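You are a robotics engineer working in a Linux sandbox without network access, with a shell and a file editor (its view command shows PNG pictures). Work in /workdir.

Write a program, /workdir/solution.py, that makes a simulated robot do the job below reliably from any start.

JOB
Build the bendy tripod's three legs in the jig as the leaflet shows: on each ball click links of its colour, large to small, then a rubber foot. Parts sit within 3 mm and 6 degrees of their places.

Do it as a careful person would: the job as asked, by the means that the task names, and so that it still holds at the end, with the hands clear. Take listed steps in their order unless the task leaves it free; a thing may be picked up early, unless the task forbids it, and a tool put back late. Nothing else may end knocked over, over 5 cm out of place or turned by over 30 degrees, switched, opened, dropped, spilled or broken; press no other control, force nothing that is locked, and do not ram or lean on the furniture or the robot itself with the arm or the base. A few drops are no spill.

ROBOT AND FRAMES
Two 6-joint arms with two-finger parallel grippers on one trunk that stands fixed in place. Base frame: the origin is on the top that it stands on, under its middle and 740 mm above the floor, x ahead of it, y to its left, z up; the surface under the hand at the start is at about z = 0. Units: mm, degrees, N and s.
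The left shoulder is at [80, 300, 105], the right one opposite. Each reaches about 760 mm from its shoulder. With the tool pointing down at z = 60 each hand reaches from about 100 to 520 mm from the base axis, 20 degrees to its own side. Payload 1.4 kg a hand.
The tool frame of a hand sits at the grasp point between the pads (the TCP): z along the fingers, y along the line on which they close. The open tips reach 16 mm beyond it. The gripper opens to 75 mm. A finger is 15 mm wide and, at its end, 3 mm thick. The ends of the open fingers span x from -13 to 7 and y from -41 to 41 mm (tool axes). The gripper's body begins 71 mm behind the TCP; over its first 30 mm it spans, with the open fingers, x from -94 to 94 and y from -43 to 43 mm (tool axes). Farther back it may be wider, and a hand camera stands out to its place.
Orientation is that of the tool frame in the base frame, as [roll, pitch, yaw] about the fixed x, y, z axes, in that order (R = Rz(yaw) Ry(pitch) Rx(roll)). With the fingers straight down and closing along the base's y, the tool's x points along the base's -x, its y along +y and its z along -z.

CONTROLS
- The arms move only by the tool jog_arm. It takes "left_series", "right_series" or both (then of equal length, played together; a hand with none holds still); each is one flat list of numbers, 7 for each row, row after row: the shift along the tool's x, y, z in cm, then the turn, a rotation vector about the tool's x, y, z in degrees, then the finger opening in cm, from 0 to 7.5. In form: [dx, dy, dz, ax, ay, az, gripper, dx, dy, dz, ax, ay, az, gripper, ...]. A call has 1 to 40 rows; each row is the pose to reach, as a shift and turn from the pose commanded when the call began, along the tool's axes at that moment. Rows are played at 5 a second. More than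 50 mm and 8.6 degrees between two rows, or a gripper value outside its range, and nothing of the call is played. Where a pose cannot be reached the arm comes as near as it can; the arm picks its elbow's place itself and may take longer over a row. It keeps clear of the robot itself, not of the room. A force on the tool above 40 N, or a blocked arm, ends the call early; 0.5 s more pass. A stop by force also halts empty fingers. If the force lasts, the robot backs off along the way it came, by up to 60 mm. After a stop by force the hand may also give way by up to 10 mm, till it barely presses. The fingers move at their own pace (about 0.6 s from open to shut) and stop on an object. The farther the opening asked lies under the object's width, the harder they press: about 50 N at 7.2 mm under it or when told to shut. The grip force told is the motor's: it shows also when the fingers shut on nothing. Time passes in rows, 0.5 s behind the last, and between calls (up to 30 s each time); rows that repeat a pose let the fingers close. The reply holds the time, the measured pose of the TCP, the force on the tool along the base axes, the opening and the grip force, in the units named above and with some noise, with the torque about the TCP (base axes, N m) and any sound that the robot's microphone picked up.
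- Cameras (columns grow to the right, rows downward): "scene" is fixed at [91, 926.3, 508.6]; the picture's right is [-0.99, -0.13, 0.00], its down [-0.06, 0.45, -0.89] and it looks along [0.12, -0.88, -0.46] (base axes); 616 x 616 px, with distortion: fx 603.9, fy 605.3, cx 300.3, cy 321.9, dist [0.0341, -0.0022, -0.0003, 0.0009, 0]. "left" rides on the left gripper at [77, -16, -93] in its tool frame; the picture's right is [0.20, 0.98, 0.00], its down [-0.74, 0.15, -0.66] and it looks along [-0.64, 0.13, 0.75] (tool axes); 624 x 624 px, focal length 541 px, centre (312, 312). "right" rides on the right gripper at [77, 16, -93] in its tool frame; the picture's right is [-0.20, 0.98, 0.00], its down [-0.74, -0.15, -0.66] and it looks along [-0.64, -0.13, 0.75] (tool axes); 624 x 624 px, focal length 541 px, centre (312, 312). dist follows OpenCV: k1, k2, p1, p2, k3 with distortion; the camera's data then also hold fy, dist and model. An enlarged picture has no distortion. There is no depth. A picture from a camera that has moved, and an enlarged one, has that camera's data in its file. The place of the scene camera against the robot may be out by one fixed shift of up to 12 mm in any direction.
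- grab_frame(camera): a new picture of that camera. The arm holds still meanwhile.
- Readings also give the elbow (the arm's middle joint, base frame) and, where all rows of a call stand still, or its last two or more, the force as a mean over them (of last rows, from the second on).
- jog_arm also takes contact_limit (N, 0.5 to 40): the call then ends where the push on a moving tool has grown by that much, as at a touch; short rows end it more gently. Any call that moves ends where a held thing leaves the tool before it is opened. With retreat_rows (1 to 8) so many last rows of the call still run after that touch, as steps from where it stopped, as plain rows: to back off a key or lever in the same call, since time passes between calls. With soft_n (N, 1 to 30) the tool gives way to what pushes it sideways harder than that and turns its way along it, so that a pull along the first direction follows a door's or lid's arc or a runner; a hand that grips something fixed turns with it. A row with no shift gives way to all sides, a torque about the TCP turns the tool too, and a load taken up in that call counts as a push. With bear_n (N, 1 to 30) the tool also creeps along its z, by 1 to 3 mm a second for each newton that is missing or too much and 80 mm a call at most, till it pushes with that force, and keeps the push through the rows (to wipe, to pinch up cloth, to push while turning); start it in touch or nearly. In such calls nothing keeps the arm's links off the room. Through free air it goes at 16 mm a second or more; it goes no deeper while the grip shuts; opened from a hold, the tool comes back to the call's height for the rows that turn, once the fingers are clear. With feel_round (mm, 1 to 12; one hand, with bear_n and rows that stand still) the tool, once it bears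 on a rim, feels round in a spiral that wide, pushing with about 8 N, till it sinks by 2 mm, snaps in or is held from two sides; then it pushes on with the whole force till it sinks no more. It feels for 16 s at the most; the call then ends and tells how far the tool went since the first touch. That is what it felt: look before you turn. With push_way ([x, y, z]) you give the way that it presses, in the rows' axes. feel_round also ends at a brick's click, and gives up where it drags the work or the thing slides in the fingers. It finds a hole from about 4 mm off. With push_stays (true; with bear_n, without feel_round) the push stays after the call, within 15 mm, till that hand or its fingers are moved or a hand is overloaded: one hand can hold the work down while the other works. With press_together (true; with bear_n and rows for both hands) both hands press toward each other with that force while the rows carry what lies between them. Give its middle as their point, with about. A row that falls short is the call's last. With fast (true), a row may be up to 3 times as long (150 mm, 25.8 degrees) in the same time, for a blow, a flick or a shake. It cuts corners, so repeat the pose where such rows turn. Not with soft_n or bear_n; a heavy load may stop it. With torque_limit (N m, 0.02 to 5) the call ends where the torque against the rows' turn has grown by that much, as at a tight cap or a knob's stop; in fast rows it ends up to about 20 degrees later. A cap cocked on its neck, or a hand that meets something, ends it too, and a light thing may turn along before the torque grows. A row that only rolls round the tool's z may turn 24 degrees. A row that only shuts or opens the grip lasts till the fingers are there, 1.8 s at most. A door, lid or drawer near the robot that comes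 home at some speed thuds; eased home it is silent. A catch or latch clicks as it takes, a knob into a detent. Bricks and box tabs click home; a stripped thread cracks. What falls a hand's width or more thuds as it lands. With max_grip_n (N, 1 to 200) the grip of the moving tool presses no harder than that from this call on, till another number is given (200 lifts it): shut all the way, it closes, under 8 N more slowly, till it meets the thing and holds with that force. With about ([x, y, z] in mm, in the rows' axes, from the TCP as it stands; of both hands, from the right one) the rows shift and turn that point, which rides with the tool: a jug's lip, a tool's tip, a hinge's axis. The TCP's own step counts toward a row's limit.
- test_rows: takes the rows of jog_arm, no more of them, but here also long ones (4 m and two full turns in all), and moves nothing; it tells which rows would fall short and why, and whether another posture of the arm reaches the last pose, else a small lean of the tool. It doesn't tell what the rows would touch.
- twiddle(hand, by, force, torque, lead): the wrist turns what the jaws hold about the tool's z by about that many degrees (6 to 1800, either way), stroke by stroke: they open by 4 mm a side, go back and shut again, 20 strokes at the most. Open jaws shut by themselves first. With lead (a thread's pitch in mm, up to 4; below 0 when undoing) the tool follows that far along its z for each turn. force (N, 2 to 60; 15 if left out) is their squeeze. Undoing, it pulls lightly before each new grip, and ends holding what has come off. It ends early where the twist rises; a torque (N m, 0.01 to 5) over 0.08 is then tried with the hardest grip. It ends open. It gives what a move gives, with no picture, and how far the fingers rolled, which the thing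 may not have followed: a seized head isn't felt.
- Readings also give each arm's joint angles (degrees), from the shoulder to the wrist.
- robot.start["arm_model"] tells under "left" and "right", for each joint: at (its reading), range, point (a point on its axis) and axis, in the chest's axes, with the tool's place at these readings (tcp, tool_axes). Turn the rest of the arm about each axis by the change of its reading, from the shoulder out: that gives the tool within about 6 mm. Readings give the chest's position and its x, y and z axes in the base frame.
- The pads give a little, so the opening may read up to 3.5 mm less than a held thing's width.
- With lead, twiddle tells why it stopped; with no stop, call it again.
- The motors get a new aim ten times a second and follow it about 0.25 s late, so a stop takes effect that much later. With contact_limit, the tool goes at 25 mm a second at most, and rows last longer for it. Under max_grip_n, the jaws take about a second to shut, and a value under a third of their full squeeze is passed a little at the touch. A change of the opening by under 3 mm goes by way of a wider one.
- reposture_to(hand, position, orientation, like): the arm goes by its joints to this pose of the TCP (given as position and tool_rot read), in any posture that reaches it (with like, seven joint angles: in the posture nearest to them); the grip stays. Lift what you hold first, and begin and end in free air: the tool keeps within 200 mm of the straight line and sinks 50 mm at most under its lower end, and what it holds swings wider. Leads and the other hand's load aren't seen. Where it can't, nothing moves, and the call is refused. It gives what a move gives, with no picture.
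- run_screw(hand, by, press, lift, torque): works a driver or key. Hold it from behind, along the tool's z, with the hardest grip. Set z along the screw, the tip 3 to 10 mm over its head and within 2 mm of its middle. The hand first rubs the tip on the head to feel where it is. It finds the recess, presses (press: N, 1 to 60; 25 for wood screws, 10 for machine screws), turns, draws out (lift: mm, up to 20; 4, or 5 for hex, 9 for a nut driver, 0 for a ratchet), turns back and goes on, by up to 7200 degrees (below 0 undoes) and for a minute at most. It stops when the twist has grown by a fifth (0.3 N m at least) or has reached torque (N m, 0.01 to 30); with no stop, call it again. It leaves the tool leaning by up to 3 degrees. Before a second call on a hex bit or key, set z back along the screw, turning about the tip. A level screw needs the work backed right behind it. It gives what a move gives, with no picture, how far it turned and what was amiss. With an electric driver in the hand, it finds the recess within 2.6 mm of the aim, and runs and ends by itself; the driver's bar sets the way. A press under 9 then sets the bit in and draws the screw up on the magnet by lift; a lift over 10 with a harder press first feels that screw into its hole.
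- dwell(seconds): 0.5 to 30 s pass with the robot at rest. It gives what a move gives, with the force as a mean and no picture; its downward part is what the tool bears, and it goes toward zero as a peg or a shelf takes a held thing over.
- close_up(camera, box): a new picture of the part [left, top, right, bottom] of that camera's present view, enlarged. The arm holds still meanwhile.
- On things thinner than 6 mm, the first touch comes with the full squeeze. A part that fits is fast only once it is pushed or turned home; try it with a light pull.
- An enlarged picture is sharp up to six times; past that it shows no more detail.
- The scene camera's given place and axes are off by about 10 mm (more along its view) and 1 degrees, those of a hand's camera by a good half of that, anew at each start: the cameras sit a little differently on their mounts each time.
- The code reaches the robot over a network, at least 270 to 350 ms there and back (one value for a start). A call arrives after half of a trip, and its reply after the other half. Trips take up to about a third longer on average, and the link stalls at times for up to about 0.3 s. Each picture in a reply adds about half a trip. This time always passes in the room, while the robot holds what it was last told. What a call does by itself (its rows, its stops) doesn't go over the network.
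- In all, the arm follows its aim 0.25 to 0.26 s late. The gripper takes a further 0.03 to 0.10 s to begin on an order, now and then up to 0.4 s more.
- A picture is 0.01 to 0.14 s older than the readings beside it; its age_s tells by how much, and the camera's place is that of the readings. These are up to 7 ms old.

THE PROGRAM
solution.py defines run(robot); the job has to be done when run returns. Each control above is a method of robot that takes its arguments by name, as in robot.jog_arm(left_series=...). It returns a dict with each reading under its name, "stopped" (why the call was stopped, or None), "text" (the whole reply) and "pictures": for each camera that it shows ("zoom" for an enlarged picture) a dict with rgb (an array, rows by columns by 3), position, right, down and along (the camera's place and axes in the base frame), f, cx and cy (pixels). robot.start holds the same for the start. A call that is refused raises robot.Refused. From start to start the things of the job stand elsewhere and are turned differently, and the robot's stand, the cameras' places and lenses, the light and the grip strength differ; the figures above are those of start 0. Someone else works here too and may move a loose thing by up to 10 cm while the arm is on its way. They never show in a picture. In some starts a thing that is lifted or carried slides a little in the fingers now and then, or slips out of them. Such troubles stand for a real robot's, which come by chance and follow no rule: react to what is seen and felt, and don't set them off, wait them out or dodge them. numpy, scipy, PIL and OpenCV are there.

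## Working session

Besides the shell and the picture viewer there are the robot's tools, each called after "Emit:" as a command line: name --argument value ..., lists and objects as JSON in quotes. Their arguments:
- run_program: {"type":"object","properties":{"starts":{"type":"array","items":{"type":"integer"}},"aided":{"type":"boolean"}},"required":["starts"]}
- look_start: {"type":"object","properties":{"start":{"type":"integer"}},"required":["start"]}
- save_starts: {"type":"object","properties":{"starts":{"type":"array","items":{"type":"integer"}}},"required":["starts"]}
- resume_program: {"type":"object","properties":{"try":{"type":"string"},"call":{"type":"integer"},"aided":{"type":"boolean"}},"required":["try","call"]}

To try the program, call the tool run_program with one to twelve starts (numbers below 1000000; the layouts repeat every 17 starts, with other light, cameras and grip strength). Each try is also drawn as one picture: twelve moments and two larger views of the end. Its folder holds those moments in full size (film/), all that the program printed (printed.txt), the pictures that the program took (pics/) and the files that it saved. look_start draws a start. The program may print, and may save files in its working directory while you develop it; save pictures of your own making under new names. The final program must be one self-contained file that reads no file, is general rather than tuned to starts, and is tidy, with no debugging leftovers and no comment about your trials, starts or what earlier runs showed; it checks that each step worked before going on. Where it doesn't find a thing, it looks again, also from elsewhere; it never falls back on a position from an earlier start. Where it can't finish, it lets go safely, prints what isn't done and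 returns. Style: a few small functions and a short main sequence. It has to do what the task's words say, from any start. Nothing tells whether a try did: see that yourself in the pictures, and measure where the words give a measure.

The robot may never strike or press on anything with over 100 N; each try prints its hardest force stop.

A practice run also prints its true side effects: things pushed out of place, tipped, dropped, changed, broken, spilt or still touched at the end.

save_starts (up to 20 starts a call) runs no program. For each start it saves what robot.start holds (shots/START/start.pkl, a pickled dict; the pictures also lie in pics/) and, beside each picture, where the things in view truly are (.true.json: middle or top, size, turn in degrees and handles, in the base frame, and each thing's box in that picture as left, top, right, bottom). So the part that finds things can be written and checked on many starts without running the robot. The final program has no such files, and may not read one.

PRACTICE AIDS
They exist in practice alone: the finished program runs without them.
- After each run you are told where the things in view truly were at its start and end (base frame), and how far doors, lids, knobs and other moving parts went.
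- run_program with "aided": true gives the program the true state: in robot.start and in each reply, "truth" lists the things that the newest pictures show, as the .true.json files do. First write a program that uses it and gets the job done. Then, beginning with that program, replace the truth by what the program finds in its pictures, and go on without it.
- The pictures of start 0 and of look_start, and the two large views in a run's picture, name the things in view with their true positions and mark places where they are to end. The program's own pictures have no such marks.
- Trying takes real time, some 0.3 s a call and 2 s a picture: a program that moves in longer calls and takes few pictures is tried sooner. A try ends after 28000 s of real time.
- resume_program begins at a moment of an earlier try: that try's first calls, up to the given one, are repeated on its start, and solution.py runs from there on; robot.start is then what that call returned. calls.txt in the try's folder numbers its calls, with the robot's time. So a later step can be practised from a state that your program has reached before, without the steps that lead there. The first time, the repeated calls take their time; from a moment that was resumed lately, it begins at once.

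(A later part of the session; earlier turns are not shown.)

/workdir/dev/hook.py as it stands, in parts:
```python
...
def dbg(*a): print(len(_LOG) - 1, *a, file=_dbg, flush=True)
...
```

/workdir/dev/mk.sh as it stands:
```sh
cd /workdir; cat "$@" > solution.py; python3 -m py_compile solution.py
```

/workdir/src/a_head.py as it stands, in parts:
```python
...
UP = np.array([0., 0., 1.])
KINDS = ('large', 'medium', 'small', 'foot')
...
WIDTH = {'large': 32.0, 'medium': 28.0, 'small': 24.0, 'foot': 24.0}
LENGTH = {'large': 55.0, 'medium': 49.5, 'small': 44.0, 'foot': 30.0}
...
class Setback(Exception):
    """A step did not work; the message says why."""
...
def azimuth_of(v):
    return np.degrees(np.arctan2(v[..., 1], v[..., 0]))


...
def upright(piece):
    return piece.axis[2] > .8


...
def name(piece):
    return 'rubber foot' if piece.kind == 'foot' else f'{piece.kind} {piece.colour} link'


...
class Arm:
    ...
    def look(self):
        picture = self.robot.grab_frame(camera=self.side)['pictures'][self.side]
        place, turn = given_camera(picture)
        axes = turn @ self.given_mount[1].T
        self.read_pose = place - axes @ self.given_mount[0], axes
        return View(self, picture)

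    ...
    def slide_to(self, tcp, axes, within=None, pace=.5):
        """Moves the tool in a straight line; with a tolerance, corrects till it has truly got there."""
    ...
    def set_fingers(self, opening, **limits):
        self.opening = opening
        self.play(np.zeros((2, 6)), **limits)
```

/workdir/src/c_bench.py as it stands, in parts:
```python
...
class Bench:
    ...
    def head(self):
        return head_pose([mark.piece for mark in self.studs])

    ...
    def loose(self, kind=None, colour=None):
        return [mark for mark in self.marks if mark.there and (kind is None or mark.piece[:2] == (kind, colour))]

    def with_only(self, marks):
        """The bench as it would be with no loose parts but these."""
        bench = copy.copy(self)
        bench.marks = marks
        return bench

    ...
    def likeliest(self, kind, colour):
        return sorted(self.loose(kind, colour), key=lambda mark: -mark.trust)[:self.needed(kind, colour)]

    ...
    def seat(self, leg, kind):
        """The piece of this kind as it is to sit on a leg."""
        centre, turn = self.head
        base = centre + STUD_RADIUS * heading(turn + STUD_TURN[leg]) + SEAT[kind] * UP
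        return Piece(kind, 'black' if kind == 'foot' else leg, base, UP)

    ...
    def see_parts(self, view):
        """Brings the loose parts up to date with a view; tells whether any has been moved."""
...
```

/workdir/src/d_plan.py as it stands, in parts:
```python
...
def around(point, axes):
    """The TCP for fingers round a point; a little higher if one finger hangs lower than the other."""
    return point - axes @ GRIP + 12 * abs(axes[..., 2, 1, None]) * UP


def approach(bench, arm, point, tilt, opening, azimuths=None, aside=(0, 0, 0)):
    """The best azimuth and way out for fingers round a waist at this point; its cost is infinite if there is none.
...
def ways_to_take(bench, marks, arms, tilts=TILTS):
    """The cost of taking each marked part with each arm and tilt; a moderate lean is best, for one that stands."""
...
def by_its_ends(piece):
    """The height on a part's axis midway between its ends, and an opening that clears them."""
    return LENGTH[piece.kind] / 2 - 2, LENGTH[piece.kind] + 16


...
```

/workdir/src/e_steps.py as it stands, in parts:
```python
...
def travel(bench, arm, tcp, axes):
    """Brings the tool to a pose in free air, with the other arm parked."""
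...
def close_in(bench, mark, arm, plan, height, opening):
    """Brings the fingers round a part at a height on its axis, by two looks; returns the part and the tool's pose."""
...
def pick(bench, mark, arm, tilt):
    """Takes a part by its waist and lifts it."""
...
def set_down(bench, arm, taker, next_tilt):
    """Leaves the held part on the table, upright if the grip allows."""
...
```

```bash
cd /workdir && cat > dev/stage.py <<'E'


# ======================= dev: lay each part against something first
_rng = np.random.default_rng(); _staged = set(); _add = add_piece; _release = release_tilt
def _target(bench, mark):
    r = WIDTH[mark.piece.kind] / 2; e, lean = bench.leaflet; H = heading
    rest = bench.with_only([m for m in bench.loose() if m is not mark])
    where = _rng.choice(['front', 'front', 'side', 'side', 'post', 'post', 'jig']); gap = _rng.choice([2, 2, 12, 20])
    for n in range(25):
        if n == 12: where = 'front'
        if where == 'front': spot = e + _rng.uniform(-200, 200) * H(lean + 90) - (.62 * r + gap + 4) * H(lean); az = lean + 90
        if where == 'side': spot = e + _rng.choice([-1, 1]) * (210 + r + gap + 8) * H(lean + 90) + _rng.uniform(20, 110) * H(lean); az = lean
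        if where == 'jig': a = bench.head[1] + 90 * _rng.integers(4); spot = bench.head[0] + (53 + r + gap + 2) * H(a) + _rng.uniform(-50, 50) * H(a + 90); az = a + 90
        if where == 'post': a = _rng.uniform(-60, 60); spot = (49 + r + gap + 2) * H(a); az = a + 90
        if any(np.linalg.norm(spot - m.piece.base) < 50 for m in rest.loose()): continue
        P = [(approach(rest, arm, spot + 12 * UP, t, LENGTH[mark.piece.kind] + 16, az + np.array([-100, -90, -80, 80, 90, 100])), arm) for arm in bench.arms for t in (22, 32, 38, 45)]
        plan, arm = min(P, key=lambda p: p[0].cost)
        if plan.cost < np.inf and ways_to_take(bench, [mark], [arm], (32, 38, 45)): return where, gap, spot, plan, arm
    raise Setback('STAGE: no target')
def _stage(bench, mark):
    global release_tilt
    where, gap, spot, plan, arm = _target(bench, mark); sort = mark.piece[:2]
    takes = ways_to_take(bench, [mark], [arm], (32, 38, 45)); pick(bench, *min(takes, key=takes.get))
    release_tilt = lambda held: -32
    try: set_down(bench, arm, arm, 45)
    finally: release_tilt = _release
    bench.see_parts(arm.look()); mark = [m for m in bench.loose(*sort) if m.trust < 1][-1]
    h, op = by_its_ends(mark.piece); rest = bench.with_only([m for m in bench.loose() if m is not mark])
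    first = approach(rest, arm, mark.piece.base + h * mark.piece.axis, plan.tilt, op, azimuth_of(mark.piece.axis) + np.array([-90, 90]))
    if first.cost == np.inf: raise Setback('STAGE: no pinch')
    piece, tcp, axes = close_in(bench, mark, arm, first, h, op)
    arm.set_fingers(0, max_grip_n=20); mark.there = False; dbg('  pinched', arm.width); arm.slide_to(tcp + first.away, axes)
    goal = around(spot + (piece.base + h * piece.axis) * UP, plan.axes)
    try:
        travel(bench, arm, goal + plan.away, plan.axes); arm.slide_to(goal + 15 * UP, plan.axes); arm.slide_to(goal + UP, plan.axes, 2)
    finally:
        dbg('STAGED', name(piece), where, gap, spot, arm.width); arm.set_fingers(op, max_grip_n=200); arm.slide_to(goal + plan.away, plan.axes)
def add_piece(bench, leg):
    key = leg, bench.built[leg]
    if key not in _staged:
        _staged.add(key); marks = bench.likeliest(*bench.seat(leg, KINDS[key[1]])[:2])
        try:
            if marks and upright(marks[0].piece): _stage(bench, marks[0])
        except (Setback, IndexError) as e: dbg('STAGING FAILED', repr(e))
    _add(bench, leg)
E
sh dev/mk.sh src/[a-z]_*.py dev/hook.py dev/stage.py
```

```text
(no output)
```

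Emit:
run_program --starts '[2,4,11]' --aided true

```text
start 2: the program ran to its end; ended at 2515 s after 1145 calls; force stops 0; side effects: none; picture: runs/033_start2/film.png
truly, at the start (base frame, mm): large orange link middle [255.0, 236.0, 27.0], turned -52.0 degrees; medium orange link middle [364.0, 209.0, 25.0], turned 38.0 degrees; small orange link middle [231.0, -102.0, 22.0], turned 132.0 degrees; rubber foot middle [328.0, -275.0, 15.0], turned 67.0 degrees; large teal link middle [379.0, -54.0, 27.0], turned 44.0 degrees; medium teal link middle [244.0, 367.0, 25.0], turned 151.0 degrees; small teal link middle [170.0, -377.0, 22.0], turned -39.0 degrees; rubber foot middle [238.0, 112.0, 15.0], turned -20.0 degrees; large white link middle [174.0, 47.0, 27.0], turned -170.0 degrees; medium white link middle [334.0, -190.0, 25.0], turned -148.0 degrees; small white link middle [408.0, -301.0, 22.0], turned -105.0 degrees; rubber foot middle [365.0, 65.0, 15.0], turned -50.0 degrees; leaflet middle [554.0, 102.0, 133.0], turned -84.0 degrees; bendy tripod head middle [279.0, -20.0, 46.0], turned -90.0 degrees
truly, at the end (base frame, mm): large orange link middle [309.0, -20.0, 95.0], turned -59.0 degrees; medium orange link middle [309.0, -20.0, 135.0], turned -137.0 degrees; small orange link middle [309.0, -20.0, 170.0], turned -152.0 degrees; rubber foot middle [309.0, -20.0, 197.0], turned 110.0 degrees; large teal link middle [263.0, 7.0, 95.0], turned 175.0 degrees; medium teal link middle [263.0, 7.0, 135.0], turned 57.0 degrees; small teal link middle [263.0, 7.0, 170.0], turned 93.0 degrees; rubber foot middle [438.0, 128.0, 13.0], turned 169.0 degrees; large white link middle [466.0, -100.0, 14.0], turned 179.0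 degrees; medium white link middle [334.0, -190.0, 25.0], turned -148.0 degrees; small white link middle [408.0, -301.0, 22.0], turned -105.0 degrees; rubber foot middle [263.0, 7.0, 197.0], turned 41.0 degrees; bendy tripod head middle [278.0, -20.0, 46.0], turned -90.0 degrees
Setback: the fingers did not close on the large white link.
Setback: the large white link was not found.
Setback: a part has been moved.
Setback: the right arm was held up.
Setback: the right arm was held up.
Setback: the right arm was held up.
Setback: the right arm was held up.
Setback: the right arm was held up.
Setback: the right arm was held up.
Not done: large of the white leg, medium of the white leg, small of the white leg, foot of the white leg.

start 4: the program ran to its end; ended at 2772 s after 1351 calls; force stops 0; side effects: none; picture: runs/033_start4/film.png
truly, at the start (base frame, mm): large orange link middle [117.0, 157.0, 27.0], turned -179.0 degrees; medium orange link middle [283.0, -313.0, 25.0], turned -69.0 degrees; small orange link middle [415.0, 186.0, 22.0], turned -169.0 degrees; rubber foot middle [213.0, -83.0, 15.0], turned -81.0 degrees; large teal link middle [412.0, -197.0, 27.0], turned 10.0 degrees; medium teal link middle [320.0, 415.0, 25.0], turned 39.0 degrees; small teal link middle [451.0, 23.0, 22.0], turned 46.0 degrees; rubber foot middle [317.0, 477.0, 15.0], turned 29.0 degrees; large white link middle [366.0, 36.0, 27.0], turned 30.0 degrees; medium white link middle [420.0, -44.0, 25.0], turned -108.0 degrees; small white link middle [229.0, -273.0, 22.0], turned 67.0 degrees; rubber foot middle [134.0, 287.0, 15.0], turned -69.0 degrees; leaflet middle [591.0, 178.0, 133.0], turned -88.0 degrees; bendy tripod head middle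 [279.0, 80.0, 46.0], turned -90.0 degrees
truly, at the end (base frame, mm): large orange link middle [447.0, 31.0, 17.0], turned -3.0 degrees; medium orange link middle [444.0, -8.0, 16.0], turned -6.0 degrees; small orange link middle [441.0, -43.0, 16.0], turned -4.0 degrees; rubber foot middle [315.0, 246.0, 13.0], turned 171.0 degrees; large teal link middle [337.0, 25.0, 56.0], turned -9.0 degrees; medium teal link middle [330.0, -8.0, 36.0], turned -135.0 degrees; small teal link middle [324.0, -38.0, 18.0], turned 148.0 degrees; rubber foot middle [317.0, 477.0, 15.0], turned 29.0 degrees; large white link middle [264.0, 53.0, 95.0], turned -78.0 degrees; medium white link middle [264.0, 53.0, 135.0], turned 20.0 degrees; small white link middle [264.0, 53.0, 170.0], turned 147.0 degrees; bendy tripod head middle [279.0, 79.0, 46.0], turned -90.0 degrees; leaflet middle [591.0, 178.0, 133.0], turned -88.0 degrees
Setback: the medium white link has gone from its place.
Setback: the medium white link slipped out.
Setback: the left arm was held up.
Setback: the fingers did not close on the small orange link.
Setback: the small teal link has gone from its place.
Setback: the left arm finds no free way.
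Setback: the left arm finds no free way.
Setback: the left arm finds no free way.
Setback: the left arm finds no free way.
Setback: the left arm finds no free way.
Setback: the left arm finds no free way.
Setback: the left arm finds no free way.
Setback: the left arm finds no free way.
Setback: the left arm finds no free way.
Setback: the left arm finds no free way.
Setback: the left arm finds no free way.
Setback: the left arm finds no free way.
Setback: the left arm finds no free way.
Setback: the left arm finds no free way.
Setback: the left arm finds no free way.
Setback: the left arm finds no free way.
Setback: the left arm finds no free way.
Setback: the left arm finds no free way.
Setback: the left arm finds no free way.
Setback: the left arm finds no free way.
Setback: the left arm finds no free way.
Setback: the left arm finds no free way.
Setback: the left arm finds no free way.
Setback: the left arm finds no free way.
Setback: the left arm finds no free way.
Setback: the left arm finds no free way.
Setback: the left arm finds no free way.
Setback: the left arm finds no free way.
Setback: the left arm finds no free way.
Setback: the left arm finds no free way.
Setback: the left arm finds no free way.
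Setback: the left arm finds no free way.
Setback: the left arm finds no free way.
Setback: the left arm finds no free way.
Setback: the left arm finds no free way.
Setback: the left arm finds no free way.
Setback: the left arm finds no free way.
Not done: foot of the orange leg, foot of the teal leg, foot of the white leg.

start 11: the program ran to its end; ended at 2368 s after 1194 calls; force stops 0; side effects: none; picture: runs/033_start11/film.png
truly, at the start (base frame, mm): large orange link middle [134.0, 141.0, 27.0], turned -49.0 degrees; medium orange link middle [317.0, -295.0, 25.0], turned 127.0 degrees; small orange link middle [341.0, 499.0, 22.0], turned -114.0 degrees; large teal link middle [276.0, -200.0, 27.0], turned -44.0 degrees; medium teal link middle [191.0, 118.0, 25.0], turned -63.0 degrees; small teal link middle [285.0, -119.0, 22.0], turned -90.0 degrees; rubber foot middle [157.0, 403.0, 15.0], turned -157.0 degrees; large white link middle [310.0, 336.0, 27.0], turned -84.0 degrees; small white link middle [213.0, -55.0, 22.0], turned 162.0 degrees; rubber foot middle [251.0, 301.0, 15.0], turned -79.0 degrees; bendy tripod head middle [279.0, 80.0, 46.0], turned -90.0 degrees; leaflet middle [564.0, 36.0, 133.0], turned -93.0 degrees
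truly, at the end (base frame, mm): large orange link middle [311.0, 79.0, 95.0], turned -56.0 degrees; medium orange link middle [311.0, 79.0, 135.0], turned -114.0 degrees; small orange link middle [311.0, 79.0, 170.0], turned -93.0 degrees; rubber foot middle [264.0, 106.0, 197.0], turned -157.0 degrees; large teal link middle [264.0, 106.0, 95.0], turned -22.0 degrees; medium teal link middle [264.0, 106.0, 135.0], turned -17.0 degrees; small teal link middle [264.0, 106.0, 170.0], turned -56.0 degrees; rubber foot middle [264.0, 53.0, 197.0], turned 78.0 degrees; medium white link middle [264.0, 53.0, 135.0], turned 66.0 degrees; small white link middle [264.0, 53.0, 170.0], turned 55.0 degrees; rubber foot middle [311.0, 79.0, 197.0], turned -143.0 degrees; bendy tripod head middle [280.0, 79.0, 46.0], turned -90.0 degrees
Setback: the medium orange link has gone from its place.
All three legs are built.
```

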